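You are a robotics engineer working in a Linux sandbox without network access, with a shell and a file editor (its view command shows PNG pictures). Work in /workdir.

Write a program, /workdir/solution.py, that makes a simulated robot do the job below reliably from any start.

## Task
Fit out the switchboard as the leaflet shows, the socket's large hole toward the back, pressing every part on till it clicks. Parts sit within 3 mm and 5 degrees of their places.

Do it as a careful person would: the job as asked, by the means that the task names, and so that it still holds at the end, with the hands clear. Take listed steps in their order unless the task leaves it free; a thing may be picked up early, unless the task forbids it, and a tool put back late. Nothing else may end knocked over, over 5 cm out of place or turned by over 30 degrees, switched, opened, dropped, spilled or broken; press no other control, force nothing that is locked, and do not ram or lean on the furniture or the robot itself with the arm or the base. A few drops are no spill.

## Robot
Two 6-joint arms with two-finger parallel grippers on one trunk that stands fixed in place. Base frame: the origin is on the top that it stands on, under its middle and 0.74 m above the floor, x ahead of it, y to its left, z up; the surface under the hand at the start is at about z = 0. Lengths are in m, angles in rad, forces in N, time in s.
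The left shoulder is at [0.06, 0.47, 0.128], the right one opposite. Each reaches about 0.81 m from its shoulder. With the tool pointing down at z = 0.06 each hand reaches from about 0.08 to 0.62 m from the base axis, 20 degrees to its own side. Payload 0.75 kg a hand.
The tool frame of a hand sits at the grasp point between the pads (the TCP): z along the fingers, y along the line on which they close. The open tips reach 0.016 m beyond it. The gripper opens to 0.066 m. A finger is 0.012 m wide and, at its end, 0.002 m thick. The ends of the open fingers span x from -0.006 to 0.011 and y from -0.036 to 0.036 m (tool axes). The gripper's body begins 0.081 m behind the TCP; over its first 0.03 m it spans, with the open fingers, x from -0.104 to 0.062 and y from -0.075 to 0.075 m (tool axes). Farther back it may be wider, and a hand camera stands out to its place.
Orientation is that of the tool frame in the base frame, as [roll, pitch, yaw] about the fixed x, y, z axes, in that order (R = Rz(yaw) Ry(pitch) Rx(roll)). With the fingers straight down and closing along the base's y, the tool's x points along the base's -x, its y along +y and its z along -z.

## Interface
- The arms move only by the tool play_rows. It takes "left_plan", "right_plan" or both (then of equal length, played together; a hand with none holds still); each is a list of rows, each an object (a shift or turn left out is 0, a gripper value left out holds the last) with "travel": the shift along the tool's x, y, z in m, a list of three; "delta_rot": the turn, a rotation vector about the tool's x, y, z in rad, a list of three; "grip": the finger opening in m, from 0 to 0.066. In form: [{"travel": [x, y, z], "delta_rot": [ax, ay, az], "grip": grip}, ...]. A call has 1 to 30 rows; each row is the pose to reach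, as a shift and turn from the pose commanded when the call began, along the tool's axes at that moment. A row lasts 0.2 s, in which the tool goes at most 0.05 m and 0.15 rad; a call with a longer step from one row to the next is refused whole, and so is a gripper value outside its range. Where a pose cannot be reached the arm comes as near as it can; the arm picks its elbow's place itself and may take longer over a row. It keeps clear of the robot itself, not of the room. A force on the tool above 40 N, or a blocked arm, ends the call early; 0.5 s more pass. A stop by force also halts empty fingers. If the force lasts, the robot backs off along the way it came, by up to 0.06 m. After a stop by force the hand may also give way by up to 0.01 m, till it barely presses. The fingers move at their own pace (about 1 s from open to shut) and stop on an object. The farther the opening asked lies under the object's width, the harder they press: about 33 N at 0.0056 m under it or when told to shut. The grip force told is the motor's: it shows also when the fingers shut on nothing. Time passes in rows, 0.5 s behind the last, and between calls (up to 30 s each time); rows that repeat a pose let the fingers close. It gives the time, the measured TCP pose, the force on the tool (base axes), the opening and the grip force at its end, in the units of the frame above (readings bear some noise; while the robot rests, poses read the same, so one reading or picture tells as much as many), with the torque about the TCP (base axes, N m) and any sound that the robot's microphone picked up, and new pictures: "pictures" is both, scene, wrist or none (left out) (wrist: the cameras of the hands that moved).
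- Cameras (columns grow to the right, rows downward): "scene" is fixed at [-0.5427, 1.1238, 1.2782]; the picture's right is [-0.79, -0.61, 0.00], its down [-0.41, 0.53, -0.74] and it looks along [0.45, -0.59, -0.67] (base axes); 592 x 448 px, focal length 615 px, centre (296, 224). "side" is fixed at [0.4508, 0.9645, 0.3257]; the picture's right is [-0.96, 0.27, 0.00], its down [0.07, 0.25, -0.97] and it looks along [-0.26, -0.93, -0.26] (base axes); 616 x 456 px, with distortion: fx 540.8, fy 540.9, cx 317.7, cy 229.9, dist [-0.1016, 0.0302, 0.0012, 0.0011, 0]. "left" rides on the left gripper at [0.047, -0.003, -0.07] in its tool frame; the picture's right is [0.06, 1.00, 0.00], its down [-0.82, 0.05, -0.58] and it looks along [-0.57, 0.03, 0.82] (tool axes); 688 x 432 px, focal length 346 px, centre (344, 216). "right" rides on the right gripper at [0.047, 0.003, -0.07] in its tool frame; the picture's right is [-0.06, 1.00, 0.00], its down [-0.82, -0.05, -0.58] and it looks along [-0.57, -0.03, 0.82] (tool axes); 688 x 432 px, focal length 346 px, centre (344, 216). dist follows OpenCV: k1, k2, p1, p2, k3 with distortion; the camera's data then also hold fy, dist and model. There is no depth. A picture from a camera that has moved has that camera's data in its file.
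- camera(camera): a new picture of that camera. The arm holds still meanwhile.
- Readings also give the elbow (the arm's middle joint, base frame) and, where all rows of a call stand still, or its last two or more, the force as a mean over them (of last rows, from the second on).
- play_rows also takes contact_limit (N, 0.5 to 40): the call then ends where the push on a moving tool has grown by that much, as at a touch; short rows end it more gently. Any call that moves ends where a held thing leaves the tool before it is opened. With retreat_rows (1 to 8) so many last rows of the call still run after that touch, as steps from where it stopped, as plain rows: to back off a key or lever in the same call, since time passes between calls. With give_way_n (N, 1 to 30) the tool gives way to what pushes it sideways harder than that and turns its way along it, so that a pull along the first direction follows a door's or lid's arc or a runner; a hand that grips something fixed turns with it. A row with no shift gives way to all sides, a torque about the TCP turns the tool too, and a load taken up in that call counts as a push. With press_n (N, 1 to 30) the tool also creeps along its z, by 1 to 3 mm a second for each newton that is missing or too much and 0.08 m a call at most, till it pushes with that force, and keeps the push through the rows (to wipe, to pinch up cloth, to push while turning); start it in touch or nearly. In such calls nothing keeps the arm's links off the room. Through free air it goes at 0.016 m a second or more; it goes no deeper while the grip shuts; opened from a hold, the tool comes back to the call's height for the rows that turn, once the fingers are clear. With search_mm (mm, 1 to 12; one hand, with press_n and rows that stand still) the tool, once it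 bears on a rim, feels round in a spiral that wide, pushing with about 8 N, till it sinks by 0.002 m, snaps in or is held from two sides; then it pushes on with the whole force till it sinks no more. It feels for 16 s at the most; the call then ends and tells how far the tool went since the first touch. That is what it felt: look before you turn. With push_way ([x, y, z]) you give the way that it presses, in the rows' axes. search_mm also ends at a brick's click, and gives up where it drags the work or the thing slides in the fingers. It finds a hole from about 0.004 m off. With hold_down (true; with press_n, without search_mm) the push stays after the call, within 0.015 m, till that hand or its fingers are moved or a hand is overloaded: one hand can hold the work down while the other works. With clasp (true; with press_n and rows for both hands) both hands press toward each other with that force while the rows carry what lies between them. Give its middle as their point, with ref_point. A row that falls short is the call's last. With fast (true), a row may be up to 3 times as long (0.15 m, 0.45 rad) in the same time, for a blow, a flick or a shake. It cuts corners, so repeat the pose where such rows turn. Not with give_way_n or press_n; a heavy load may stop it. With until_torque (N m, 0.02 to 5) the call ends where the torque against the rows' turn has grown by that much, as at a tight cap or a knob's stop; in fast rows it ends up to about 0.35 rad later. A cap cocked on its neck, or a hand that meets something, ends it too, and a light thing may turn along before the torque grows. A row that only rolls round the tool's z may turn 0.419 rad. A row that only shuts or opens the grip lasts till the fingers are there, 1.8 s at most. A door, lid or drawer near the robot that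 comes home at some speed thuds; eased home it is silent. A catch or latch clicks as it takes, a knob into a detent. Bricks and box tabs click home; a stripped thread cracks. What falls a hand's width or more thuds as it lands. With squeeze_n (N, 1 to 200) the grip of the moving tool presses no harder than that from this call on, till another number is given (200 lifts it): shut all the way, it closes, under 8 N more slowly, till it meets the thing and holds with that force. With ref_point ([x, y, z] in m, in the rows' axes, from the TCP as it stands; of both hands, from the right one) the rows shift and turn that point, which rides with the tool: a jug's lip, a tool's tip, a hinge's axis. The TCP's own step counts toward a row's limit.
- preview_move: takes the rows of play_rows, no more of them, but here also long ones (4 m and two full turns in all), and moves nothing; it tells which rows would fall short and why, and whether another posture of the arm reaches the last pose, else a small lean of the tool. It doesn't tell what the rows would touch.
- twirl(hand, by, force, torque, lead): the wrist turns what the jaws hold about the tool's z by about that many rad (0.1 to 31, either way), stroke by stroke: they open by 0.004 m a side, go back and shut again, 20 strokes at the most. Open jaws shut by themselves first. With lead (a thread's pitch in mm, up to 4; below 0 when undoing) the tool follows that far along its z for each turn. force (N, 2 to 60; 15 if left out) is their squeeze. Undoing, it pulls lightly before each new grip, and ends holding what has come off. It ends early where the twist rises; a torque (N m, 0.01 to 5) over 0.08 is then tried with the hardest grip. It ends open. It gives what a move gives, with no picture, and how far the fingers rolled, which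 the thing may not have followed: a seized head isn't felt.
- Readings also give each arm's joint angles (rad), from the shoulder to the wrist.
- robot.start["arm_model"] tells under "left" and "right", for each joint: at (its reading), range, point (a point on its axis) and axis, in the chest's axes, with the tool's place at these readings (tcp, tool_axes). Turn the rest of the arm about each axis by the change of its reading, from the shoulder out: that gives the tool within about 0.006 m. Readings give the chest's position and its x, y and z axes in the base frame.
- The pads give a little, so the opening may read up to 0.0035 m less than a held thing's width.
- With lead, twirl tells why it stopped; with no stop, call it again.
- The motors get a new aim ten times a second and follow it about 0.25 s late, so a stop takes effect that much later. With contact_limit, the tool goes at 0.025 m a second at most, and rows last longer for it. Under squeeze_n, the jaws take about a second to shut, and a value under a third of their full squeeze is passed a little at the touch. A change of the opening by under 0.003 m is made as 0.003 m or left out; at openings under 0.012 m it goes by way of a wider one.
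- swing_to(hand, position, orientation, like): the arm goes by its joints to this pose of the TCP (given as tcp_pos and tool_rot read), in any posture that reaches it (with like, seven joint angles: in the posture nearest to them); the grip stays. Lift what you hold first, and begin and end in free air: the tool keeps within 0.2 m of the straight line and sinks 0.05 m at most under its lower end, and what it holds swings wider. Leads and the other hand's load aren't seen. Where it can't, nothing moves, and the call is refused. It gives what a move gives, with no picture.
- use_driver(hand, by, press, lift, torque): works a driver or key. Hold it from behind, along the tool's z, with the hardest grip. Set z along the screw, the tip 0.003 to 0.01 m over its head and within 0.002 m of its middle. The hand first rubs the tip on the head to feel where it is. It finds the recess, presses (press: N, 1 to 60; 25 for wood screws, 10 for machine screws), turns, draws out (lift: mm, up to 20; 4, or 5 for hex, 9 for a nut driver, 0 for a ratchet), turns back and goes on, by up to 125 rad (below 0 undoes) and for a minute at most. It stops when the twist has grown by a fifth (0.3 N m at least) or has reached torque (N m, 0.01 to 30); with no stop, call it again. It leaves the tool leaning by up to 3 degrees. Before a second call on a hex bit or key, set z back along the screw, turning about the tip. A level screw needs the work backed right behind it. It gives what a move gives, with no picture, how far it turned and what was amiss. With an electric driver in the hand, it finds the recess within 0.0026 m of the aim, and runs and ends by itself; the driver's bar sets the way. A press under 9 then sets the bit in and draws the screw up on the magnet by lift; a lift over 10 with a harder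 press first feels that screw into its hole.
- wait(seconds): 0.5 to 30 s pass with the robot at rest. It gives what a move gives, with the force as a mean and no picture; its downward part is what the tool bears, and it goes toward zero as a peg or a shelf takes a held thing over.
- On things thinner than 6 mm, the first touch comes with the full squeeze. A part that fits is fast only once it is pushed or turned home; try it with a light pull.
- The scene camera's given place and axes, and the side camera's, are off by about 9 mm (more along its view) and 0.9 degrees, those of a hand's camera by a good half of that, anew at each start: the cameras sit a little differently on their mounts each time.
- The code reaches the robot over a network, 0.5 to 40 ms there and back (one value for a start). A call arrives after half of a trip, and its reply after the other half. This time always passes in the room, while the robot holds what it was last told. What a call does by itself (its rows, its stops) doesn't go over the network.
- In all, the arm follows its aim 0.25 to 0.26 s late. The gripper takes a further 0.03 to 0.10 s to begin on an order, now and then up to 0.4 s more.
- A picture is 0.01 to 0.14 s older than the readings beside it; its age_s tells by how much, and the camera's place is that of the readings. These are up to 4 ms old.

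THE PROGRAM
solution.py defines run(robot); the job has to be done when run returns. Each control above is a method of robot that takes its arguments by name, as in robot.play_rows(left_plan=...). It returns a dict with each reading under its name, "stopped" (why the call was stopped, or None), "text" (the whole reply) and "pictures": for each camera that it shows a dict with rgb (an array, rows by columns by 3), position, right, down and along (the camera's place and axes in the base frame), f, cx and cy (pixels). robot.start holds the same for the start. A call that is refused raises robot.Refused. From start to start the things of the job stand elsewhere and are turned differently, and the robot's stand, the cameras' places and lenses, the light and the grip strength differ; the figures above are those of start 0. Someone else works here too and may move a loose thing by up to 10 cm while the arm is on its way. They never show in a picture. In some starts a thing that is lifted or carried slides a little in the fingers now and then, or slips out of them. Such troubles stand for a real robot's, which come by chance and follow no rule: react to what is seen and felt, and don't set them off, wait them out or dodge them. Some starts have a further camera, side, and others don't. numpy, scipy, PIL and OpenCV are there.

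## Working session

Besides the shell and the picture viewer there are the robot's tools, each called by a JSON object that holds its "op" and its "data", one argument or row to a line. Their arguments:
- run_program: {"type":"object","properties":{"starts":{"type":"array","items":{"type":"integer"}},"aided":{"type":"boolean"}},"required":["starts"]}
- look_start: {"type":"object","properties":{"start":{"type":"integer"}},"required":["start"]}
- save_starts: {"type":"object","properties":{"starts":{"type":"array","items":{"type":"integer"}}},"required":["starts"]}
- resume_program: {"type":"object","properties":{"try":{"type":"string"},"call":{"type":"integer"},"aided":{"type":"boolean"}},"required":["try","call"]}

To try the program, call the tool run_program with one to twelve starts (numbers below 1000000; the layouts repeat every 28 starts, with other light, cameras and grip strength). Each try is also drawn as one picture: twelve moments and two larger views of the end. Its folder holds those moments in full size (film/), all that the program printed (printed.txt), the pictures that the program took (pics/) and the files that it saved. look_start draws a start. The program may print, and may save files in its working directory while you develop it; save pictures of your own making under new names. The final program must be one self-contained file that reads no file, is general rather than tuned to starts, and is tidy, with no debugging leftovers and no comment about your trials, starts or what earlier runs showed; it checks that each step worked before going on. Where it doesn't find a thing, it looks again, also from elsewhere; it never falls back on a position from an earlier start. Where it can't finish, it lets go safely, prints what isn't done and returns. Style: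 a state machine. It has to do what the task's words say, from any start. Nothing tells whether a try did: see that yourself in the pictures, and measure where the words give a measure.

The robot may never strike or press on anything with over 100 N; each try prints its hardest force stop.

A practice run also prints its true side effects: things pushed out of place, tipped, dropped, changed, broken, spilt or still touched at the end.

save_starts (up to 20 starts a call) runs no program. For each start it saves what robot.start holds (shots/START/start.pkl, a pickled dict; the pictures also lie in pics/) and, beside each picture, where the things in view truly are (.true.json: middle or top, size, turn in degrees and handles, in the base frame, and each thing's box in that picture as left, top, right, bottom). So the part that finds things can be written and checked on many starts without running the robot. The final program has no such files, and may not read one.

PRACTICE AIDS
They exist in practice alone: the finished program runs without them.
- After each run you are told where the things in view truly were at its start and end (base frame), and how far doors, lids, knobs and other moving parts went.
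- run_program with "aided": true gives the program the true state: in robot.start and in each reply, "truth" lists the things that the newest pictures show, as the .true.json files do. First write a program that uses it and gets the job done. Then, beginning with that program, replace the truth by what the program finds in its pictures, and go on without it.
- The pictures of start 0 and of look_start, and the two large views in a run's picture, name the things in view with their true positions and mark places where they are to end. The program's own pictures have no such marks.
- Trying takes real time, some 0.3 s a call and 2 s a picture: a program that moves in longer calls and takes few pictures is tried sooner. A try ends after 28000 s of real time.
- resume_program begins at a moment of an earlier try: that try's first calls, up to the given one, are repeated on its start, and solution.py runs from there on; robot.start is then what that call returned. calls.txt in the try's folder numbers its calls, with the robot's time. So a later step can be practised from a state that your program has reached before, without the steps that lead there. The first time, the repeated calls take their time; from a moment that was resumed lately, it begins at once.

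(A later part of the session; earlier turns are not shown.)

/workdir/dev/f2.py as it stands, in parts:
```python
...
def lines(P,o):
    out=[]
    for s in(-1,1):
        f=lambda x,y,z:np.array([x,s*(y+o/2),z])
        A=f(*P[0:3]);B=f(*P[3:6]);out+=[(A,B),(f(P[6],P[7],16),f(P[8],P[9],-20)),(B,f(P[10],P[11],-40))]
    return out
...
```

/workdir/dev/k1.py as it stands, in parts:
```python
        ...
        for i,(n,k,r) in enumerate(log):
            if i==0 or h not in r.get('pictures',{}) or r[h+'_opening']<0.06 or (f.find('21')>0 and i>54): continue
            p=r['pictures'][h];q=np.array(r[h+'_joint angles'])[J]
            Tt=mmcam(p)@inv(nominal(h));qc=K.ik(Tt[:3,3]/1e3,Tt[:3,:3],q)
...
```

View /tmp/a.png

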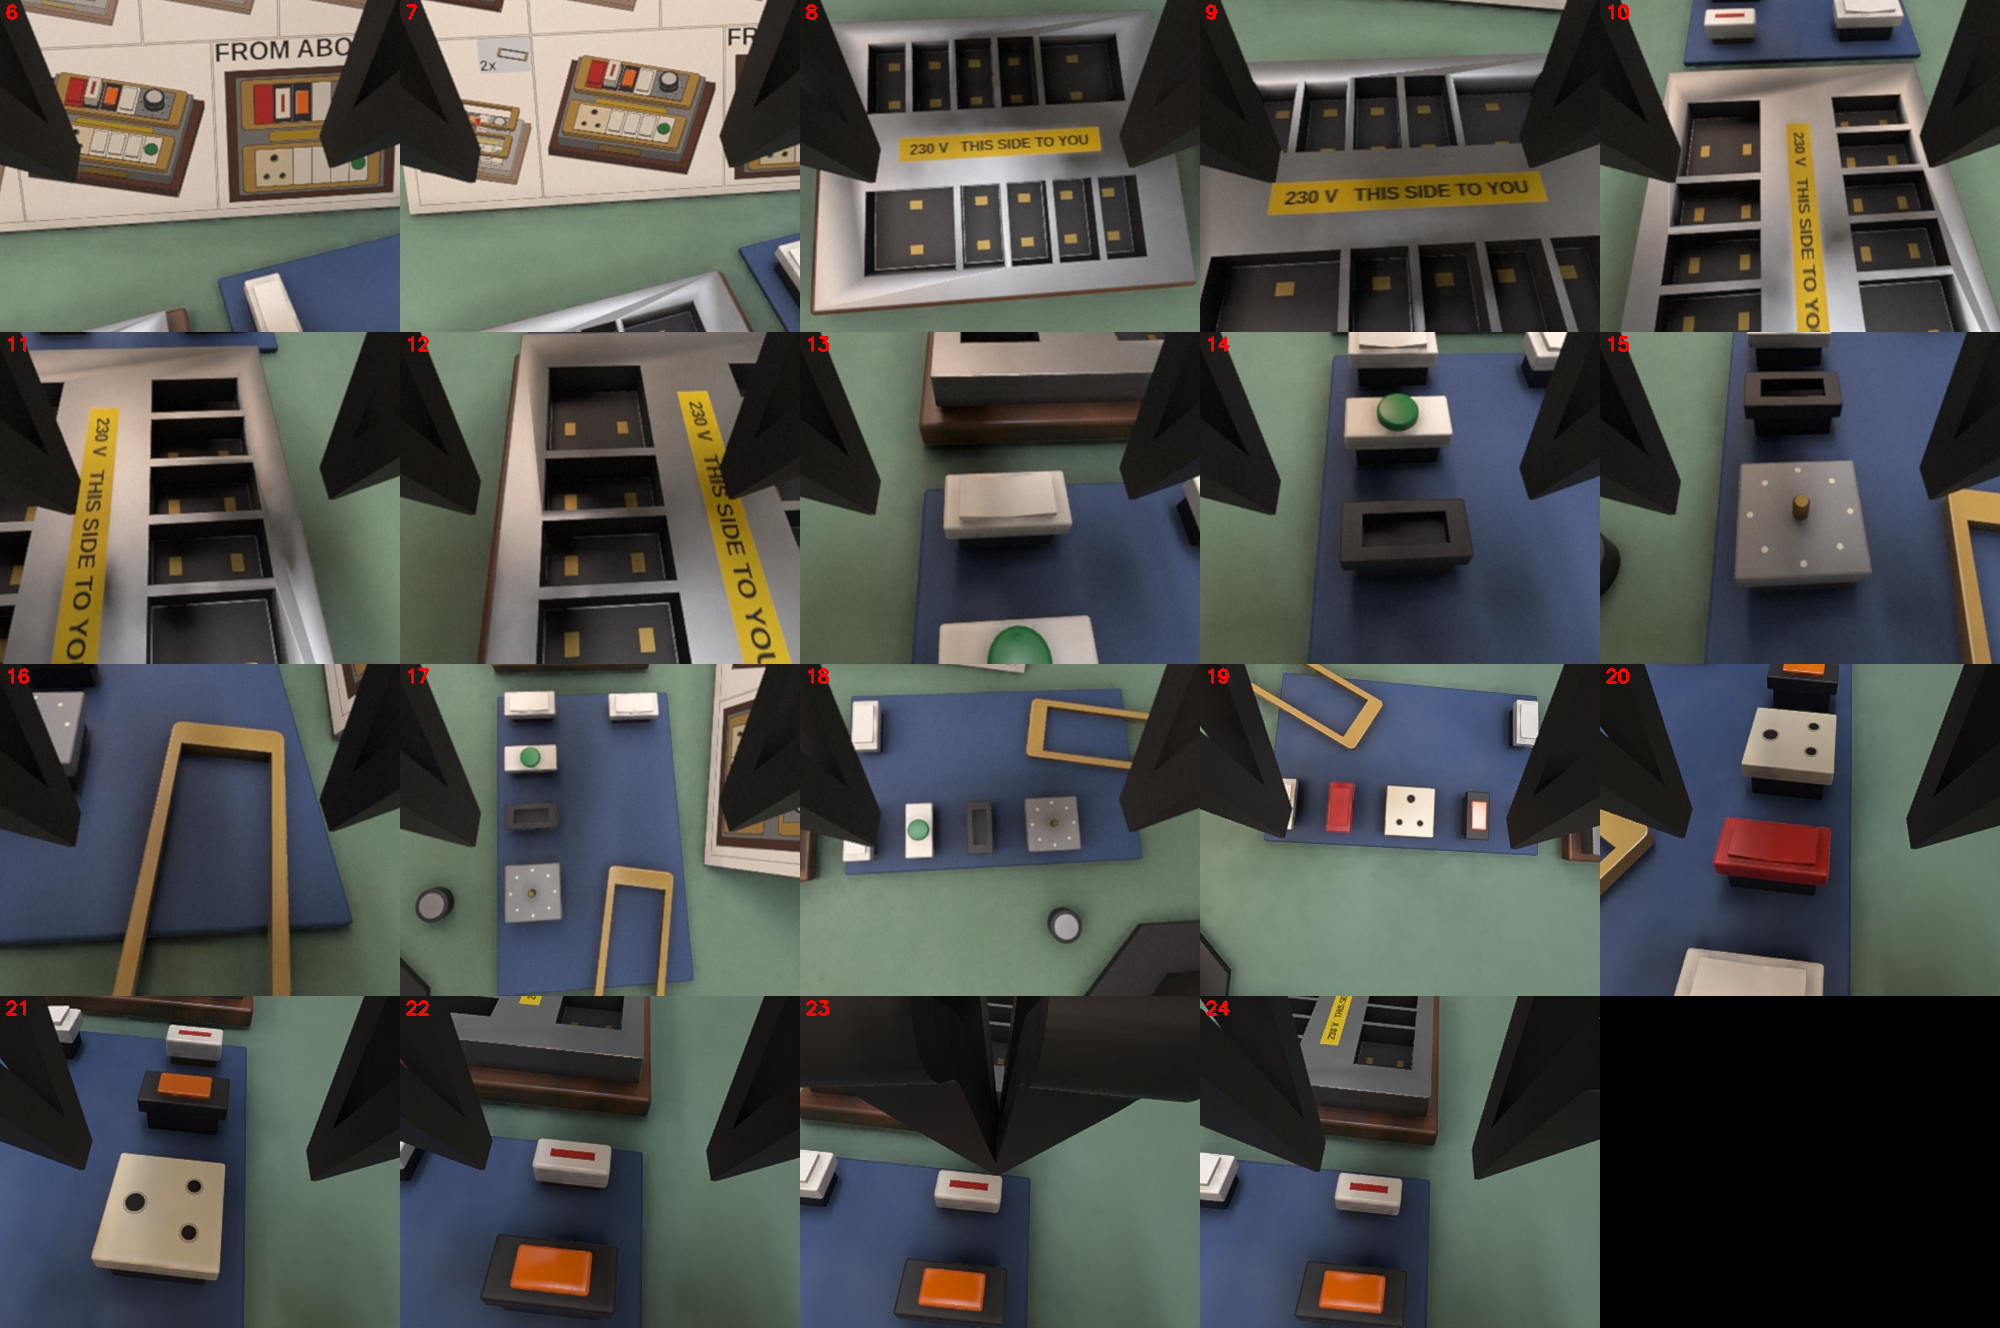

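```bash
cd /workdir; cat > dev/c1.py <<'E'
import pickle,numpy as np,cv2,glob
np.set_printoptions(suppress=True,linewidth=200,precision=2)
def stats(rgb):
    L=np.log(cv2.blur(rgb.astype(np.float32),(3,3))[::3,::3].reshape(-1,3)+4)
    a,b=L[:,0]-L[:,1],L[:,2]-L[:,1];l=L[:,1]
    t=(a<-.1)&(b<0)&(b>-.4)&(l>4.1);k=(b>.25)&(a<-.1)&(l>3.3)
    f=lambda m:np.r_[np.median(a[m]),np.median(b[m]),np.exp(np.median(l[m])),m.mean()] if m.sum()>200 else np.full(4,np.nan)
    return np.r_[f(t),f(k)]
for f in sorted(glob.glob('runs/005*/log.pkl')):
    log=pickle.load(open(f,'rb'))
    for h in('left','right'):
        S=np.array([stats(r['pictures'][h]['rgb']) for n,k,r in log if h in r.get('pictures',{})])
        print(f[9:16],h[0],np.nanmean(S,0),np.nanstd(S,0)[[0,1,2,4,5,6]])
S=np.array([stats(pickle.load(open(f'shots/{s}/start.pkl','rb'))['pictures'][h]['rgb']) for s in range(30) for h in('left','right')])
print(np.nanpercentile(S,[0,10,50,90,100],axis=0))
st=pickle.load(open('shots/0/start.pkl','rb'));print(st['arm_model']['left']);print({k:v for k,v in st['pictures']['left'].items() if k!='rgb'})
E
python3 dev/c1.py
```

```text
start0/ l [ -0.18  -0.15 131.46   0.35  -0.19   0.3   84.62   0.11] [0.01 0.01 8.48 0.03 0.02 7.07]
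start0/ r [ -0.19  -0.15 124.65   0.36  -0.21   0.31  83.99   0.14] [0.01 0.01 7.46 0.02 0.02 5.76]
start15 l [ -0.13  -0.17 150.92   0.28  -0.15   0.28  98.81   0.08] [ 0.01  0.01 12.33  0.02  0.02 12.14]
start15 r [ -0.17  -0.15 133.42   0.37  -0.17   0.3   88.04   0.14] [0.01 0.   8.   0.02 0.02 9.86]
start21 l [ -0.17  -0.14 155.01   0.36  -0.19   0.3  100.47   0.1 ] [0.01 0.01 8.41 0.03 0.02 8.12]
start21 r [ -0.15  -0.15 147.74   0.34  -0.18   0.3   95.74   0.13] [ 0.01  0.    9.65  0.02  0.02 10.15]
start23 l [ -0.15  -0.13 134.85   0.37  -0.16   0.32  89.53   0.12] [ 0.01  0.01 10.32  0.02  0.02  9.01]
start23 r [ -0.18  -0.11 132.51   0.39  -0.19   0.34  86.55   0.12] [ 0.01  0.   10.08  0.02  0.02 10.51]
start3/ l [ -0.21  -0.09 149.77   0.34  -0.22   0.34  94.12   0.13] [ 0.01  0.    9.15  0.03  0.02 11.4 ]
start3/ r [ -0.23  -0.05 156.66   0.38  -0.26   0.38 109.67   0.15] [ 0.01  0.   12.91  0.02  0.02  9.25]
start7/ l [ -0.19  -0.14 139.53   0.36  -0.2    0.31  88.02   0.11] [0.01 0.01 9.19 0.03 0.02 7.94]
start7/ r [ -0.19  -0.13 134.77   0.38  -0.21   0.32  84.56   0.17] [0.01 0.   9.34 0.02 0.02 9.42]
[[ -0.29  -0.2  114.67   0.1   -0.28   0.25  66.11   0.01]
 [ -0.24  -0.19 126.18   0.16  -0.25   0.27  74.18   0.04]
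 [ -0.18  -0.14 138.67   0.23  -0.19   0.3   87.33   0.1 ]
 [ -0.14  -0.08 159.13   0.38  -0.13   0.34 103.11   0.15]
 [ -0.12  -0.05 172.22   0.45  -0.12   0.39 107.44   0.17]]
{'at': [0.91281, 0.31119, 0.0, 1.17216, 0.00122, 1.6736, 0.9074], 'range': [[-3.05433, 3.05433], [-1.81514, 1.22173], [0.0, 0.0], [0.03491, 3.10669], [-3.05433, 3.05433], [-1.8326, 2.19911], [-3.05433, 3.05433]], 'point': [[0.06, 0.47, -0.048], [0.06, 0.47, 0.0], [0.06, 0.47, 0.0], [0.1509, 0.3525, 0.2674], [0.2727, 0.1948, 0.2848], [0.3336, 0.116, 0.2935], [0.3325, 0.1172, 0.1888]], 'axis': [[0.0, 0.0, -1.0], [0.7912, 0.6116, 0.0], [0.0, 0.0, 0.0], [0.7912, 0.6116, 0.0], [-0.6092, 0.7882, -0.0872], [0.7912, 0.6115, -0.0012], [0.0104, -0.0114, 0.9999]], 'slides': [False, False, False, False, False, False, False], 'tcp': [0.3316, 0.1183, 0.0938], 'tool_axes': [[-0.9999, 0.0046, 0.0096], [0.0047, 0.9999, 0.0114], [-0.0096, 0.0114, -0.9999]]}
{'position': array([0.29, 0.11, 0.29]), 'right': array([-0.06,  1.  ,  0.01]), 'down': array([0.82, 0.04, 0.57]), 'along': array([ 0.56,  0.04, -0.82]), 'f': 345.9, 'cx': 344.0, 'cy': 216.0, 'age_s': 0.047}
```

```bash
mkdir -p /workdir/dev/src; cd /workdir/dev; cat > src/10_geom.py <<'E'
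"""Fits out the switchboard: ten modules, the knob, the fuse carrier and two frames.

Everything is found in the hand cameras by matching simple 3-D models to the pictures.
Lengths are in mm, angles in rad, poses are 4 x 4 matrices.
"""
import itertools
from dataclasses import dataclass
from functools import cached_property

import cv2
import numpy as np
from scipy import ndimage
from scipy.optimize import least_squares
from scipy.spatial.transform import Rotation

DEG = np.pi / 180
X, Y, Z = np.eye(3)


# ---------------------------------------------------------------- geometry

def rot(vector):
    return cv2.Rodrigues(np.asarray(vector, float))[0]


def rotvec(matrix):
    return Rotation.from_matrix(matrix).as_rotvec()


def unit(v):
    return v / (np.linalg.norm(v, axis=-1, keepdims=True) + 1e-12)


def pose(position=(0, 0, 0), axes=None):
    T = np.eye(4)
    T[:3, 3] = position
    if axes is not None:
        T[:3, :3] = axes
    return T


def turn(vector):
    return pose(axes=rot(vector))


def inv(T):
    return pose(-T[:3, :3].T @ T[:3, 3], T[:3, :3].T)


def carry(T, points):
    return points @ T[:3, :3].T + T[:3, 3]


def moved(T, shift=(0, 0, 0), spin=(0, 0, 0)):
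    """T shifted, and turned about its own origin, both in the axes it is given in."""
    return pose(T[:3, 3] + shift, rot(spin) @ T[:3, :3])


def gap(A, B):
    """The shift and turn that take pose A to pose B."""
    return np.r_[B[:3, 3] - A[:3, 3], rotvec(B[:3, :3] @ A[:3, :3].T)]


def tilt(T):
    return np.arccos(np.clip(T[2, 2], -1, 1))


def rect(width, length, x=0.0, y=0.0):
    return np.array([[-1, -1], [1, -1], [1, 1], [-1, 1]]) * (width / 2, length / 2) + (x, y)


def disc(diameter, x=0.0, y=0.0, corners=20):
    a = np.arange(corners) * 2 * np.pi / corners
    return np.c_[np.cos(a), np.sin(a)] * diameter / 2 + (x, y)


E
cat > src/20_shape.py <<'E'
# ---------------------------------------------------------------- models

class Shape:
    """A thing made of convex blocks and flat marks, stacked along its z axis."""

    def __init__(self):
        self.pieces = []   # corners, colour, whether it is a flat mark
        self.solids = []   # face normals, face offsets
        self.lines = []    # two ends, the two faces' normals, bevel, colour, whether flat

    def block(self, outline, low, high, colour, bevel=0.0, slope=0.0, edged=True):
        sides, top = self._normals(outline), unit(Z - slope * Y)
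        corners = np.vstack([np.c_[outline, np.full(len(outline), low)],
                             np.c_[outline, high + slope * outline[:, 1]]])
        self.pieces.append((corners, colour, False))
        self.solids.append((np.vstack([sides, top, -Z]),
                            np.r_[(sides[:, :2] * outline).sum(1), high * top[2], -low]))
        return self.walls(outline, low, high, colour, bevel, slope) if edged else self

    def walls(self, outline, low, high, colour, bevel=0.0, slope=0.0):
        """The edges of a block, or of a hole if the outline runs clockwise."""
        sides, top = self._normals(outline), unit(Z - slope * Y)
        before = np.roll(sides, 1, 0)
        mitre = (sides + before) / (1 + (sides * before).sum(1, keepdims=True))
        core = outline - bevel * mitre[:, :2]
        lower = np.c_[core, np.full(len(core), low + bevel)]
        upper = np.c_[core, high - bevel + slope * core[:, 1]]
        for i in range(len(core)):
            self.lines += [(upper[i - 1], upper[i], top, before[i], bevel, colour, False),
                           (lower[i - 1], lower[i], -Z, before[i], bevel, colour, False),
                           (lower[i], upper[i], before[i], sides[i], bevel, colour, False)]
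        return self

    def mark(self, outline, z, colour):
        corners = np.c_[outline, np.full(len(outline), z + 0.01)]
        self.pieces.append((corners, colour, True))
        for a, b, side in zip(corners, np.roll(corners, -1, 0), self._normals(outline)):
            self.lines.append((a, b, Z, side, 0.0, colour, True))
        return self

    @staticmethod
    def _normals(outline):
        d = np.roll(outline, -1, 0) - outline
        return unit(np.c_[d[:, 1], -d[:, 0], np.zeros(len(d))])

    @cached_property
    def edges(self):
        return [np.array(column) for column in zip(*self.lines)]

    @cached_property
    def corners(self):
        return np.vstack([corners for corners, _, _ in self.pieces])

    @cached_property
    def middle(self):
        return (self.corners.min(0) + self.corners.max(0)) / 2

    @cached_property
    def size(self):
        return np.ptp(self.corners, axis=0)

    def hides(self, points, eye):
        """Which points cannot be seen from the eye (both in the shape's frame)."""
        hidden = np.zeros(len(points), bool)
        for normals, offsets in self.solids:
            pace = (eye - points) @ normals.T
            reach = (offsets - 0.2 - points @ normals.T) / np.where(abs(pace) < 1e-9, 1e-9, pace)
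            enter = np.where(pace < 0, reach, 0).max(1)
            hidden |= np.where(pace >= 0, reach, 1).min(1) > np.maximum(enter, 0)
        return hidden


E
cat > src/25_parts.py <<'E'
import os
DIM = dict(pw=22., pl=45., ph=9., pb=0.8, bw=18.4, bl=37.2, bh=15.8, rw=15., rl=34., rh=1.8, rs=.07, rb=.5,
           dw=44.4, bd=16.5, bz=5., nw=11., nl=25., nh=3., nb=1., sw=11., sl=29., td=6., th=10.,
           h1=8., y1=11., h2=6., x2=9.5, y2=-10., kd=28., kh=14., cd=21., ch=1., cw=16., cl=34., cz=12., cb=1.5,
           fw=10., fl=27., fh=10., mw=4., ml=20., Fl=165., Fw=58., Fh=9., Fa=136., Fb=46., Fr=.6, Fc=2.5)
def parts(d):
    d = type('D', (), d)
    def module(colour, cells=1):
        return (Shape().block(rect(d.bw + 22.5 * (cells - 1), d.bl), -d.bh, 0, 'black')
                .block(rect(d.pw if cells == 1 else d.dw, d.pl), 0, d.ph, colour, d.pb))
    S = {}
    for k, c in (('main', 'red'), ('switch', 'white')):
        S[k] = module(c).block(rect(d.rw, d.rl), d.ph - 2, d.ph + d.rh, c, d.rb, d.rs)
    S['bell'] = module('white').block(disc(d.bd), d.ph - 2, d.ph + d.bz, 'green', 1)
    S['neon'] = module('dark').block(rect(d.nw, d.nl), d.ph - 2, d.ph + d.nh, 'orange', d.nb)
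    S['base'] = module('dark').mark(rect(d.sw, d.sl), d.ph, 'black')
    S['regulator'] = module('grey', 2).block(disc(d.td, corners=12), d.ph, d.ph + d.th, 'brass')
    S['socket'] = (module('ivory', 2).mark(disc(d.h1, 0, d.y1, 12), d.ph, 'dark')
                   .mark(disc(d.h2, d.x2, d.y2, 12), d.ph, 'dark').mark(disc(d.h2, -d.x2, d.y2, 12), d.ph, 'dark'))
    S['knob'] = Shape().block(disc(d.kd), 0, d.kh, 'dark', 1).mark(disc(d.cd), d.kh + d.ch, 'grey')
    S['carrier'] = (Shape().block(rect(d.fw, d.fl), -d.fh, 0, 'brass').block(rect(d.cw, d.cl), 0, d.cz, 'white', d.cb)
                    .mark(rect(d.mw, d.ml), d.cz, 'red'))
    F = Shape().walls(rect(d.Fw, d.Fl), 0, d.Fh, 'gold', d.Fr).walls(rect(d.Fb, d.Fa)[::-1], 0, d.Fh, 'gold')
    for s in (-1, 1):
        F.block(rect((d.Fw - d.Fb) / 2, d.Fl, s * (d.Fw + d.Fb) / 4), 0, d.Fh, 'gold', edged=False)
        F.block(rect(d.Fw, (d.Fl - d.Fa) / 2, 0, s * (d.Fl + d.Fa) / 4), 0, d.Fh, 'gold', edged=False)
    S['frame'] = F
    return S
SHAPES = parts(DIM)
def make_box():
    S = Shape().block(rect(199.4, 155.5), -38, -21, 'wood', 2.5).block(rect(175, 138.8), -21, 0, 'steel')
    S.mark(rect(99.8, 11.8), 0.3, 'yellow')
    for row in (1, -1):
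        for k, n in ((0.5, 1), (1.5, 1), (2.5, 1), (3.5, 1), (5, 2)):
            S.mark(rect(19.2 + (n - 1) * 22.5, 38.1, row * (k - 3) * 22.5, row * 37.9), 0, 'dark')
    return S
BOX = make_box()


E
cat > src/30_view.py <<'E'
# ---------------------------------------------------------------- seeing

# Colours as (log red/green, log blue/green, log green): mean, and spread.
COLOURS = {
    'table': ((-0.17, -0.13, 4.90), (0.045, 0.05, 0.45)),
    'board': ((-0.17, 0.28, 4.45), (0.06, 0.08, 0.50)),
    'white': ((0.03, -0.03, 5.30), (0.05, 0.05, 0.25)),
    'ivory': ((0.03, -0.15, 5.25), (0.05, 0.07, 0.25)),
    'grey': ((0.02, 0.00, 4.90), (0.05, 0.05, 0.25)),
    'steel': ((0.02, 0.00, 4.90), (0.06, 0.06, 0.50)),
    'dark': ((0.02, 0.02, 4.00), (0.06, 0.07, 0.40)),
    'black': ((0.00, 0.03, 3.50), (0.08, 0.10, 0.35)),
    'red': ((1.20, -0.05, 3.90), (0.40, 0.15, 0.50)),
    'orange': ((0.65, -0.80, 4.80), (0.25, 0.45, 0.40)),
    'gold': ((0.22, -0.55, 5.00), (0.09, 0.22, 0.40)),
    'brass': ((0.22, -0.55, 4.60), (0.10, 0.25, 0.45)),
    'yellow': ((0.18, -1.10, 5.10), (0.08, 0.35, 0.30)),
    'green': ((-0.75, -0.50, 4.70), (0.25, 0.20, 0.40)),
    'wood': ((0.40, -0.20, 4.10), (0.15, 0.12, 0.40)),
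}
PALETTE = list(COLOURS)


def log_colour(rgb):
    r, g, b = np.log(rgb + 12).transpose(2, 0, 1)
    return np.dstack([r - g, b - g, g])


def colour_cast(pictures):
    """How a camera's colours differ from COLOURS, told by the table top."""
    pixels = np.vstack([log_colour(cv2.blur(p['rgb'].astype(np.float32), (3, 3)))[::4, ::4].reshape(-1, 3)
                        for p in pictures])
    table = np.array(COLOURS['table'][0])
    found = table
    for width in (0.12, 0.08, 0.05):
        near = (abs(pixels - found) < (width, width, 0.5)).all(1)
        if near.sum() > 100:
            found = np.median(pixels[near], axis=0)
    return (found - table - (0, 0, 0.1)).astype(np.float32)


class View:
    """One picture of a hand camera, and where that camera was."""

    def __init__(self, picture, camera, cast):
        self.rgb = picture['rgb'].astype(np.float32)
        self.focal = picture['f']
        self.centre = np.array([picture['cx'], picture['cy']]) - 0.5
        self.camera, self.cast = camera, cast
        self.blind = np.zeros(self.rgb.shape[:2], np.uint8)

    def pixels(self, points):
        local = carry(inv(self.camera), points)
        return local[..., :2] / np.maximum(local[..., 2:], 1) * self.focal + self.centre

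    def ray(self, pixel):
        return self.camera[:3, :3] @ np.r_[(np.asarray(pixel) - self.centre) / self.focal, 1]

    def point_at(self, pixel, height):
        ray = self.ray(pixel)
        return self.camera[:3, 3] + ray * (height - self.camera[2, 3]) / min(ray[2], -1e-3)

    def sees(self, pixels):
        at = pixels.round().astype(int)
        seen = ((at > 3) & (at < np.array(self.blind.shape[::-1]) - 4)).all(1)
        seen[seen] = self.blind[at[seen, 1], at[seen, 0]] == 0
        return seen

    def cover(self, points, margin=3):
        """Leaves out the part of the picture that the hull of these points takes."""
        hull = cv2.convexHull(np.clip(self.pixels(points), -9999, 9999).round().astype(np.int32))
        cv2.fillConvexPoly(self.blind, hull, 1)
        cv2.polylines(self.blind, [hull], True, 1, 2 * margin + 1)

    @cached_property
    def likeness(self):
        """For each colour a map, from 0 to 1, of how well the pixels agree with it."""
        colour = log_colour(cv2.GaussianBlur(self.rgb, (0, 0), 0.7)) - self.cast
        maps = []
        for mean, spread in COLOURS.values():
            off = (colour - np.float32(mean)) / np.float32(spread)
            maps.append(1 / (1 + (np.einsum('ijk,ijk->ij', off, off) / 7) ** 3))
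        return np.array(maps)

    @cached_property
    def ground(self):
        return self.likeness[:2].max(0)

    def paint(self, shape, T, corner, size, scale=1.0):
        """Draws a shape into a window of the picture: colour numbers, 0 where it isn't."""
        canvas = np.zeros(size[::-1], np.uint8)
        eye = carry(inv(T), self.camera[:3, 3])[2]
        points = ((self.pixels(carry(T, shape.corners)) - corner + 0.5) * scale - 0.5) * 16
        points = np.clip(points, -1e5, 1e5).astype(np.int32)
        layers, first = [], 0
        for corners, colour, flat in shape.pieces:
            low, high = corners[0, 2], corners[-1, 2]
            if not flat or eye > high:
                layers.append((-max(low - eye, eye - high, 0), first, len(corners), colour))
            first += len(corners)
        for _, first, count, colour in sorted(layers):
            hull = cv2.convexHull(points[first:first + count])
            cv2.fillConvexPoly(canvas, hull, PALETTE.index(colour), shift=4)
        return canvas


def edge_samples(shape, T, view, pitch=3.0):
    """Spots on the outline and the marks that the view should show: edge numbers, fractions."""
    a, b, face1, face2, _, _, flat = shape.edges
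    eye = carry(inv(T), view.camera[:3, 3])
    front1, front2 = ((eye - a) * face1).sum(1) > 0, ((eye - a) * face2).sum(1) > 0
    length = np.linalg.norm(view.pixels(carry(T, a)) - view.pixels(carry(T, b)), axis=1)
    count = np.where(np.where(flat, front1, front1 != front2), np.clip(length // pitch, 1, 150), 0).astype(int)
    edge = np.repeat(np.arange(len(a)), count)
    along = (np.arange(len(edge)) - np.repeat(count.cumsum() - count, count) + 0.5) / count[edge]
    points, _ = edge_points(shape, T, view, edge, along)
    keep = view.sees(view.pixels(carry(T, points))) & ~shape.hides(points, eye)
    keep &= (count[edge] < 5) | (np.minimum(along, 1 - along) * length[edge] > 2.5)
    return edge[keep], along[keep]


def edge_points(shape, T, view, edge, along):
    """Those spots in the shape's frame, and the outward normals of their edges in the picture."""
    a, b, face1, face2, bevel, _, flat = (column[edge] for column in shape.edges)
    local = inv(view.camera) @ T
    points = a + (b - a) * along[:, None]
    out = unit(np.cross(b - a, points - inv(local)[:3, 3]))
    out *= np.sign((out * (face2 + face1 * ~flat[:, None])).sum(1))[:, None]
    return points + bevel[:, None] * out, unit((out @ local[:3, :3].T)[:, :2])


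def find_edges(view, pixels, normals, colours, spread):
    """How far along each normal the picture has an edge of that colour, and how clear it is."""
    steps = np.arange(-int(2.5 * spread + 3), int(2.5 * spread + 3.1) + 0.1, 0.5)
    line = (pixels[:, None] + steps[:, None] * normals[:, None]).astype(np.float32)
    aside = (normals[:, None, ::-1] * (1, -1)).astype(np.float32)
    profile = sum(cv2.remap(view.rgb, line + k * aside, None, cv2.INTER_LINEAR, borderMode=cv2.BORDER_REPLICATE)
                  for k in (-1, 0, 1)) / 3
    at = np.clip(line.round().astype(int), 0, np.array(view.blind.shape[::-1]) - 1)
    like = view.likeness[np.array([PALETTE.index(c) for c in colours])[:, None], at[..., 1], at[..., 0]]
    slope = np.linalg.norm(profile[:, 2:] - profile[:, :-2], axis=2)[:, 1:-1]
    slope, steps = slope / np.sqrt(profile[:, 2:-2].mean(2) / 100 + 0.2), steps[2:-2]
    here = slope[:, 2:-2]
    score = ((here >= slope[:, 3:-1]) & (here > slope[:, 1:-3])) * here / (here + 25)
    score *= np.exp(-0.5 * (steps[2:-2] / spread) ** 2) * (0.25 + like[:, :-8] * (1 - like[:, 8:]))
    rows, best = np.arange(len(score)), score.argmax(1) + 2
    before, peak, after = (slope[rows, best + k] for k in (-2, 0, 2))
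    offset = steps[best] + np.clip((before - after) / (2 * (before - 2 * peak + after) - 1e-6), -0.5, 0.5)
    return offset, np.where(score.max(1) > 0.004, peak ** 2 / (peak ** 2 + 64), 0)


def fit_edges(shape, T, views, spreads=(3, 2, 1.5, 1, 1), leeway=(10, 10, 10, 0.1, 0.1, 0.1)):
    """Moves a shape onto its edges in the views. Gives the pose and the share of edges met."""
    start, stiffness = T, 1 / np.array(leeway) ** 2
    for spread in spreads:
        found = []
        for view in views:
            edge, along = edge_samples(shape, T, view)
            if len(edge):
                points, normals = edge_points(shape, T, view, edge, along)
                pixels = view.pixels(carry(T, points))
                offset, clear = find_edges(view, pixels, normals, shape.edges[5][edge], spread)
                found.append((view, points, normals, pixels + offset[:, None] * normals, clear))
        if sum(len(f[1]) for f in found) < 12:
            return start, 0.0
        for _ in range(3):
            normal, pull, met = np.diag(stiffness), stiffness * gap(T, start), []
            for view, points, normals, targets, clear in found:
                world = carry(T, points)
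                local = carry(inv(view.camera), world)
                miss = ((targets - view.pixels(world)) * normals).sum(1)
                way = np.c_[normals, -(normals * local[:, :2]).sum(1) / local[:, 2]] * view.focal / local[:, 2:]
                way = way @ view.camera[:3, :3].T
                jacobian = np.c_[way, np.cross(world - T[:3, 3], way)]
                weight = clear / (1 + (miss / (0.6 * spread)) ** 2)
                normal = normal + jacobian.T @ (jacobian * weight[:, None])
                pull = pull + jacobian.T @ (weight * miss)
                met.append(clear * (abs(miss) < 0.9))
            step = np.linalg.solve(normal, pull)
            T = moved(T, step[:3], step[3:])
    return T, float(np.concatenate(met).mean())


class Window:
    """A shrunken part of a view in which painted shapes are compared with the colours seen."""

    def __init__(self, view, point, radius, pixels_per_mm=0.8):
        self.view = view
        per_mm = view.focal / max(carry(inv(view.camera), point)[2], 50)
        self.shrink = max(1, round(per_mm / pixels_per_mm))
        self.side = 2 * int(radius * per_mm * 1.15 / self.shrink)
        self.corner = (view.pixels(point) - self.side * self.shrink / 2).round()
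        self.per_mm = per_mm / self.shrink
        self.seen = self._cut(1 - view.blind.astype(np.float32))
        self.ground = self._cut(view.ground)
        self.gains = {}

    def _cut(self, image):
        full = self.side * self.shrink
        part = cv2.warpAffine(image, np.c_[np.eye(2), -self.corner], (full, full), flags=cv2.INTER_NEAREST)
        return cv2.resize(part, (self.side, self.side), interpolation=cv2.INTER_AREA)

    def gain(self, colour):
        """What a pixel earns if it is painted this colour (0: if it borders on the shape)."""
        if colour not in self.gains:
            if colour:
                like = self._cut(self.view.likeness[colour])
                self.gains[colour] = (1.6 * like - 0.6 - 0.6 * self.ground) * self.seen
            else:
                self.gains[colour] = 0.5 * (self.ground - 1) * self.seen
        return self.gains[colour]

    def match(self, shape, T):
        """Slides the painted shape over the window. Gives the score (mm2), its share of the best
        possible one, and the pose moved to where it fits."""
        view = self.view
        canvas = view.paint(shape, T, self.corner, (self.side, self.side), 1 / self.shrink)
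        border = cv2.dilate(canvas, np.ones((5, 5))) > 0
        x, y, w, h = cv2.boundingRect(border.astype(np.uint8))
        if not w:
            return -np.inf, 0.0, T
        canvas, border = canvas[y:y + h, x:x + w], border[y:y + h, x:x + w]
        scores = sum(cv2.matchTemplate(self.gain(colour), ((canvas == colour) & border).astype(np.float32), cv2.TM_CCORR)
                     for colour in np.unique(canvas))
        _, score, _, at = cv2.minMaxLoc(scores)
        middle = carry(T, shape.middle)
        there = view.point_at(view.pixels(middle) + (np.array(at) - (x, y)) * self.shrink, middle[2])
        return score / self.per_mm ** 2, score / np.count_nonzero(canvas), moved(T, there - middle)


E
cat > lib.py <<'E'
import glob,os,pickle,sys,time
_d=os.path.dirname(os.path.abspath(__file__))
for _f in sorted(glob.glob(_d+'/src/*.py')): exec(compile(open(_f).read(),_f,'exec'),globals())
np.set_printoptions(suppress=True,linewidth=200,precision=2)
def draw(view,items,sc=2,im=None):
    if im is None:
        im=view.rgb[:,:,::-1].copy();im[view.blind>0]=im[view.blind>0]*.6+(40,0,40)
        im=cv2.resize(im.astype(np.uint8),None,fx=sc,fy=sc,interpolation=cv2.INTER_CUBIC)
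    for S,T,txt in items:
        e,t=edge_samples(S,T,view,2);P,_=edge_points(S,T,view,e,t)
        for q in view.pixels(carry(T,P)): cv2.circle(im,tuple(((q+.5)*sc-.5).round().astype(int)),0,(255,0,255),-1)
        if txt: cv2.putText(im,txt,tuple((view.pixels(T[:3,3])*sc+(-30,-14*sc)).astype(int)),0,.45,(0,255,255),1)
    return im
def grid(ims,cols,out='/tmp/a.png'):
    h=max(i.shape[0] for i in ims);w=max(i.shape[1] for i in ims)
    ims=[cv2.copyMakeBorder(i,0,h-i.shape[0],0,w-i.shape[1],0) for i in ims]
    while len(ims)%cols: ims.append(np.zeros_like(ims[0]))
    cv2.imwrite(out,np.vstack([np.hstack(ims[i:i+cols]) for i in range(0,len(ims),cols)]))
NAMES={'red main switch':'main','white switch module':'switch','green bell push':'bell','orange neon indicator':'neon','black fuse base':'base','grey fan regulator':'regulator','three pin socket module':'socket','black regulator knob':'knob','china fuse carrier':'carrier','gold cover frame':'frame'}
E
python3 -c "
from lib import *
st=pickle.load(open('../shots/0/start.pkl','rb'));p=st['pictures']['left'];print(repr(p['position'].tolist()),p['right'].tolist())
print(pickle.load(open('/tmp/fing.pkl','rb'))[1][:12])"
```

```text
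[0.2852, 0.1143, 0.2919] [-0.0551, 0.9984, 0.0123]
[[ 0.92 -1.59 -8.21  0.05  0.19 -0.59]
 [ 1.19 -5.11 -6.48  0.82 -0.3   0.06]
 [ 1.62 -1.34 -3.39  0.17  0.32  0.45]
 [-1.24 -4.51 -1.74  0.22  0.06 -0.05]
 [ 0.96  1.6   3.47  0.14  0.05 -0.04]
 [ 4.02  4.08 -2.54 -0.53 -0.34 -0.04]
 [-2.18 -4.31  8.13  0.55 -0.34 -0.13]
 [-3.68 -2.19  2.43 -0.02  0.16 -0.15]
 [ 4.3   0.29  2.11 -0.02  0.73 -0.66]
 [ 2.16  0.02 -4.41 -0.13 -0.37  0.15]
 [-2.9  -4.09 -1.72 -0.14 -1.84  1.48]
 [-5.14 -1.14 11.11 -0.14  0.36  0.32]]
```

```bash
cd /workdir/dev; cat > src/40_model.py <<'E'
# ---------------------------------------------------------------- the arm's geometry

LINKS = ((-Z, (0, 0, 0)), (Y, (60, 0, 300)), (Y, (0, 0, 300)), (-Z, (0, 0, 0)), (Y, (0, 0, 0)), (-Z, (0, 0, 200)))
REAL_JOINTS = [0, 1, 3, 4, 5, 6]
WIDE = 66.0   # the gripper's full opening
TIP = 16.8    # how far the fingertips reach beyond the TCP
# Three edges of a finger in the tool frame, y counted from the finger's inner face, and their outward side.
FINGER_EDGES = (((6.03, -0.11, 16.84), (-1.6, -0.17, 16.77), (0, -1, 1)),
                ((8.32, 2.18, 16.0), (15.56, 17.92, -20.0), (1, 0, 1)),
                ((-1.6, -0.17, 16.77), (-22.38, 5.67, -40.0), (0, -1, 0)))


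def link_frames(shoulder, q):
    """The frames of the six joints and of the tool."""
    frames, T = [], pose(shoulder)
    for (axis, link), angle in zip(LINKS, q):
        frames.append(T @ turn(axis * angle))
        T = frames[-1] @ pose(link)
    return frames + [T]


def joints_for(shoulder, T):
    """The joint angles, elbow up, for a tool pose; None if it is out of reach."""
    x, y, z = T[:3, 3] - 200 * T[:3, 2] - shoulder
    out, upper = np.hypot(x, y), np.hypot(60, 300)
    cosine = (upper ** 2 + out ** 2 + z ** 2 - 300 ** 2) / (2 * upper * np.hypot(out, z))
    if abs(cosine) > 1:
        return None
    heading, lean = np.arctan2(y, x), np.arctan2(out, z) - np.arccos(cosine)
    fore = np.arctan2(out - upper * np.sin(lean), z - upper * np.cos(lean))
    R = (rot(Z * heading) @ rot(Y * fore)).T @ T[:3, :3]
    lean -= np.arctan2(60, 300)
    return np.array([-heading, lean, fore - lean, -np.arctan2(R[1, 2], R[0, 2]),
                     np.arccos(np.clip(R[2, 2], -1, 1)), -np.arctan2(R[2, 1], -R[2, 0])])


def gravity_torques(q):
    """Roughly what the arm's own weight puts on each joint, in N m."""
    frames = link_frames((0, 0, 0), q)
    at = np.array([T[:3, 3] for T in frames]) / 1000
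    masses = (((at[1] + at[2]) / 2, 0.8, 2), ((at[2] + at[4]) / 2, 0.7, 3), (0.55 * at[4] + 0.45 * at[6], 0.7, 6))
    axes = np.array([T[:3, :3] @ axis for T, (axis, _) in zip(frames, LINKS)])
    return sum(9.81 * kg * (np.cross(Z, centre - at[:6]) * axes).sum(1) * (np.arange(6) < joints)
               for centre, kg, joints in masses)


def finger_edges(opening):
    return [(np.array(a) * (1, side, 1) + Y * side * opening / 2, np.array(b) * (1, side, 1) + Y * side * opening / 2,
             np.array(out) * (1, side, 1)) for side in (-1, 1) for a, b, out in FINGER_EDGES]


def cover_fingers(view, tool, opening):
    for side in (-1, 1):
        outline = np.array([(8.5, 0, 17), (-2, -0.3, 17), (-26, 6.5, -50), (8.5, 3, 17), (15.6, 18, -20),
                            (15.6, 120, -20), (-26, 120, -50)])
        view.cover(carry(tool, outline * (1, side, 1) + Y * side * opening / 2))


def find_mount(pictures, openings, mount, cast):
    """The camera's true pose on the hand, told by where the pictures show the fingers."""
    views = [View(picture, np.eye(4), cast) for picture in pictures]
    fingers, tool = Shape(), inv(mount)
    for a, b, out in finger_edges(np.mean(openings)):
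        a, b = carry(tool, np.array([a, b]))
        fingers.lines.append((a, b, unit(-a), tool[:3, :3] @ out, 0.0, 'black', True))
    points, normals = edge_points(fingers, np.eye(4), views[0], np.repeat(range(6), 10),
                                  np.tile(np.linspace(0.1, 0.7, 10), 6))
    shifts = np.array(list(itertools.product(np.arange(-15, 15.1), np.arange(-15, 15.1), range(-15, 16, 3))))
    pixels = views[0].pixels(points + shifts[:, None])
    light = np.log(np.mean([cv2.blur(view.rgb.max(2), (3, 3)) for view in views], axis=0) + 12)
    inside, outside = (ndimage.map_coordinates(light, (pixels + k * normals).T[::-1], order=0, mode='nearest')
                       for k in (-4, 4))
    T = pose(shifts[np.clip(outside - inside, -1, 0.8).sum(0).argmax()])
    T, met = fit_edges(fingers, T, views, (5, 4, 3, 2, 1.5, 1, 1), (5, 5, 5, 0.01, 0.01, 0.01))
    return mount @ inv(T), met


E
cat > data.py <<'E'
from lib import *
def campose(p): return pose(np.array(p['position'])*1e3,Rotation.from_matrix(np.array([p['right'],p['down'],p['along']]).T).as_matrix())
def toolpose(r,h): return pose(np.array(r[h+'_tcp_pos'])*1e3,Rotation.from_euler('xyz',r[h+'_tool_rot']).as_matrix())
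def shoulder(st,h): return (np.array(st['arm_model'][h]['point'][1])+st['chest position'])*1e3
def boxtruth(st):
    b=[t for t in st['truth'] if t['name']=='switchboard box'][0]
    return pose(np.array(b['centre'])*1e3+(0,0,19),rot([0,0,np.radians(b['yaw'])]))
E
cat > m1.py <<'E'
from data import *
ims=[]
for f in sorted(glob.glob('../runs/005*/log.pkl')):
    log=pickle.load(open(f,'rb'));st=log[0][2]
    for h in('left','right'):
        M0=inv(toolpose(st,h))@campose(st['pictures'][h])
        q=joints_for(shoulder(st,h),toolpose(st,h))
        P=[log[i][2]['pictures'][h] for i in(3,4,5)];cast=colour_cast(P);t=time.time()
        M,met=find_mount(P,[log[i][2][h+'_opening']*1e3 for i in(3,4,5)],M0,cast)
        M2,met2=find_mount([log[7][2]['pictures'][h]],[log[7][2][h+'_opening']*1e3],M0,cast)
        g=gap(np.eye(4),inv(M0)@M);g2=gap(np.eye(4),inv(M)@M2)
        print(f[12:19],h[0],g*[1,1,1,57,57,57],'%.2f %.2f'%(met,met2),g2*[1,1,1,57,57,57],inv(M)[:3,3]-inv(M2)[:3,3],cast,'%.1f'%(time.time()-t))
        if f.find('start7')>0 or f.find('start3')>0:
            v=View(P[0],M,cast);cover_fingers(v,np.eye(4),66);im=draw(v,[],1.3)
            for a,b,o in finger_edges(65.9):
                for u in v.pixels(a+(b-a)*np.linspace(0,1,20)[:,None]):cv2.circle(im,tuple(((u+.5)*1.3-.5).round().astype(int)),1,(0,255,255),-1)
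            ims.append(im)
print(q-np.array(st[h+'_joint angles'])[REAL_JOINTS],shoulder(st,h),M0)
grid(ims,2)
E
python3 m1.py
```

```text
start0/ l [ 0.69 -1.88 -7.97  0.02  0.36 -0.66] 0.95 0.90 [ 0.13 -0.08  0.04 -0.05 -0.03 -0.02] [0.08 0.   0.04] [ 0.   -0.02 -0.01] 0.6
start0/ r [ 0.68 -4.99 -6.26  0.68 -0.33  0.05] 0.96 0.94 [ 0.27 -0.04  0.29  0.02 -0.16  0.14] [-0.   -0.07  0.28] [-0.01 -0.01 -0.1 ] 0.5
start15 l [ 1.38 -1.95 -3.69  0.16  0.49  0.48] 0.99 0.98 [-0.18  0.04  0.02  0.04  0.11 -0.13] [-0.01 -0.02  0.02] [ 0.05 -0.04  0.11] 0.5
start15 r [-1.5  -4.01 -1.36  0.25  0.12 -0.  ] 0.98 0.96 [ 0.34  0.02  0.18  0.04 -0.21  0.2 ] [ 0.02 -0.05  0.19] [ 0.   -0.01 -0.02] 0.5
start21 l [ 0.67  2.04  3.85  0.28  0.13 -0.  ] 0.97 0.95 [-0.01  0.01 -0.14 -0.03  0.04 -0.04] [ 0.05  0.05 -0.14] [ 0.01 -0.01  0.17] 0.5
start21 r [ 4.08  3.78 -2.79 -0.39 -0.41 -0.01] 0.97 0.96 [ 0.08  0.06  0.02  0.05 -0.06  0.05] [-0.01 -0.02  0.01] [ 0.02 -0.01  0.03] 0.5
start23 l [-2.8  -4.39  8.65  0.59 -0.37 -0.14] 0.94 0.92 [-0.14 -0.11  0.82 -0.    0.13 -0.11] [ 0.04 -0.11  0.81] [0.04 0.01 0.02] 0.5
start23 r [-2.91 -2.27  2.37  0.09 -0.   -0.1 ] 0.97 0.97 [ 0.14 -0.15  0.68  0.01 -0.09  0.13] [ 0.01 -0.16  0.68] [-0.    0.03 -0.04] 0.5
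start3/ l [ 4.35 -0.37  2.49 -0.12  0.75 -0.72] 0.97 0.96 [ 0.06 -0.02 -0.16 -0.03 -0.01 -0.07] [ 0.05  0.03 -0.16] [-0.02  0.04  0.06] 0.5
start3/ r [ 1.91  0.07 -3.92 -0.28 -0.39  0.17] 0.98 0.97 [ 0.11  0.12 -0.19  0.05 -0.06  0.13] [ 0.03  0.03 -0.19] [-0.05  0.08  0.18] 0.5
start7/ l [-3.95 -4.82  9.42 -0.1   0.53  0.05] 0.93 0.93 [-0.03  0.15 -0.09  0.1   0.05 -0.07] [ 0.04  0.01 -0.09] [ 0.   -0.    0.04] 0.5
start7/ r [-4.21 -0.79 11.75 -0.18  0.48  0.38] 0.96 0.95 [ 0.11 -0.07  0.09 -0.   -0.1   0.1 ] [-0.02 -0.06  0.1 ] [-0.01  0.01 -0.05] 0.5
[-1.45  0.    0.   -0.   -0.   -1.44] [  59.9 -470.   128.3] [[ -0.06  -0.82  -0.57  47.92]
 [  1.    -0.05  -0.04   2.26]
 [  0.    -0.57   0.82 -69.65]
 [  0.     0.     0.     1.  ]]
```

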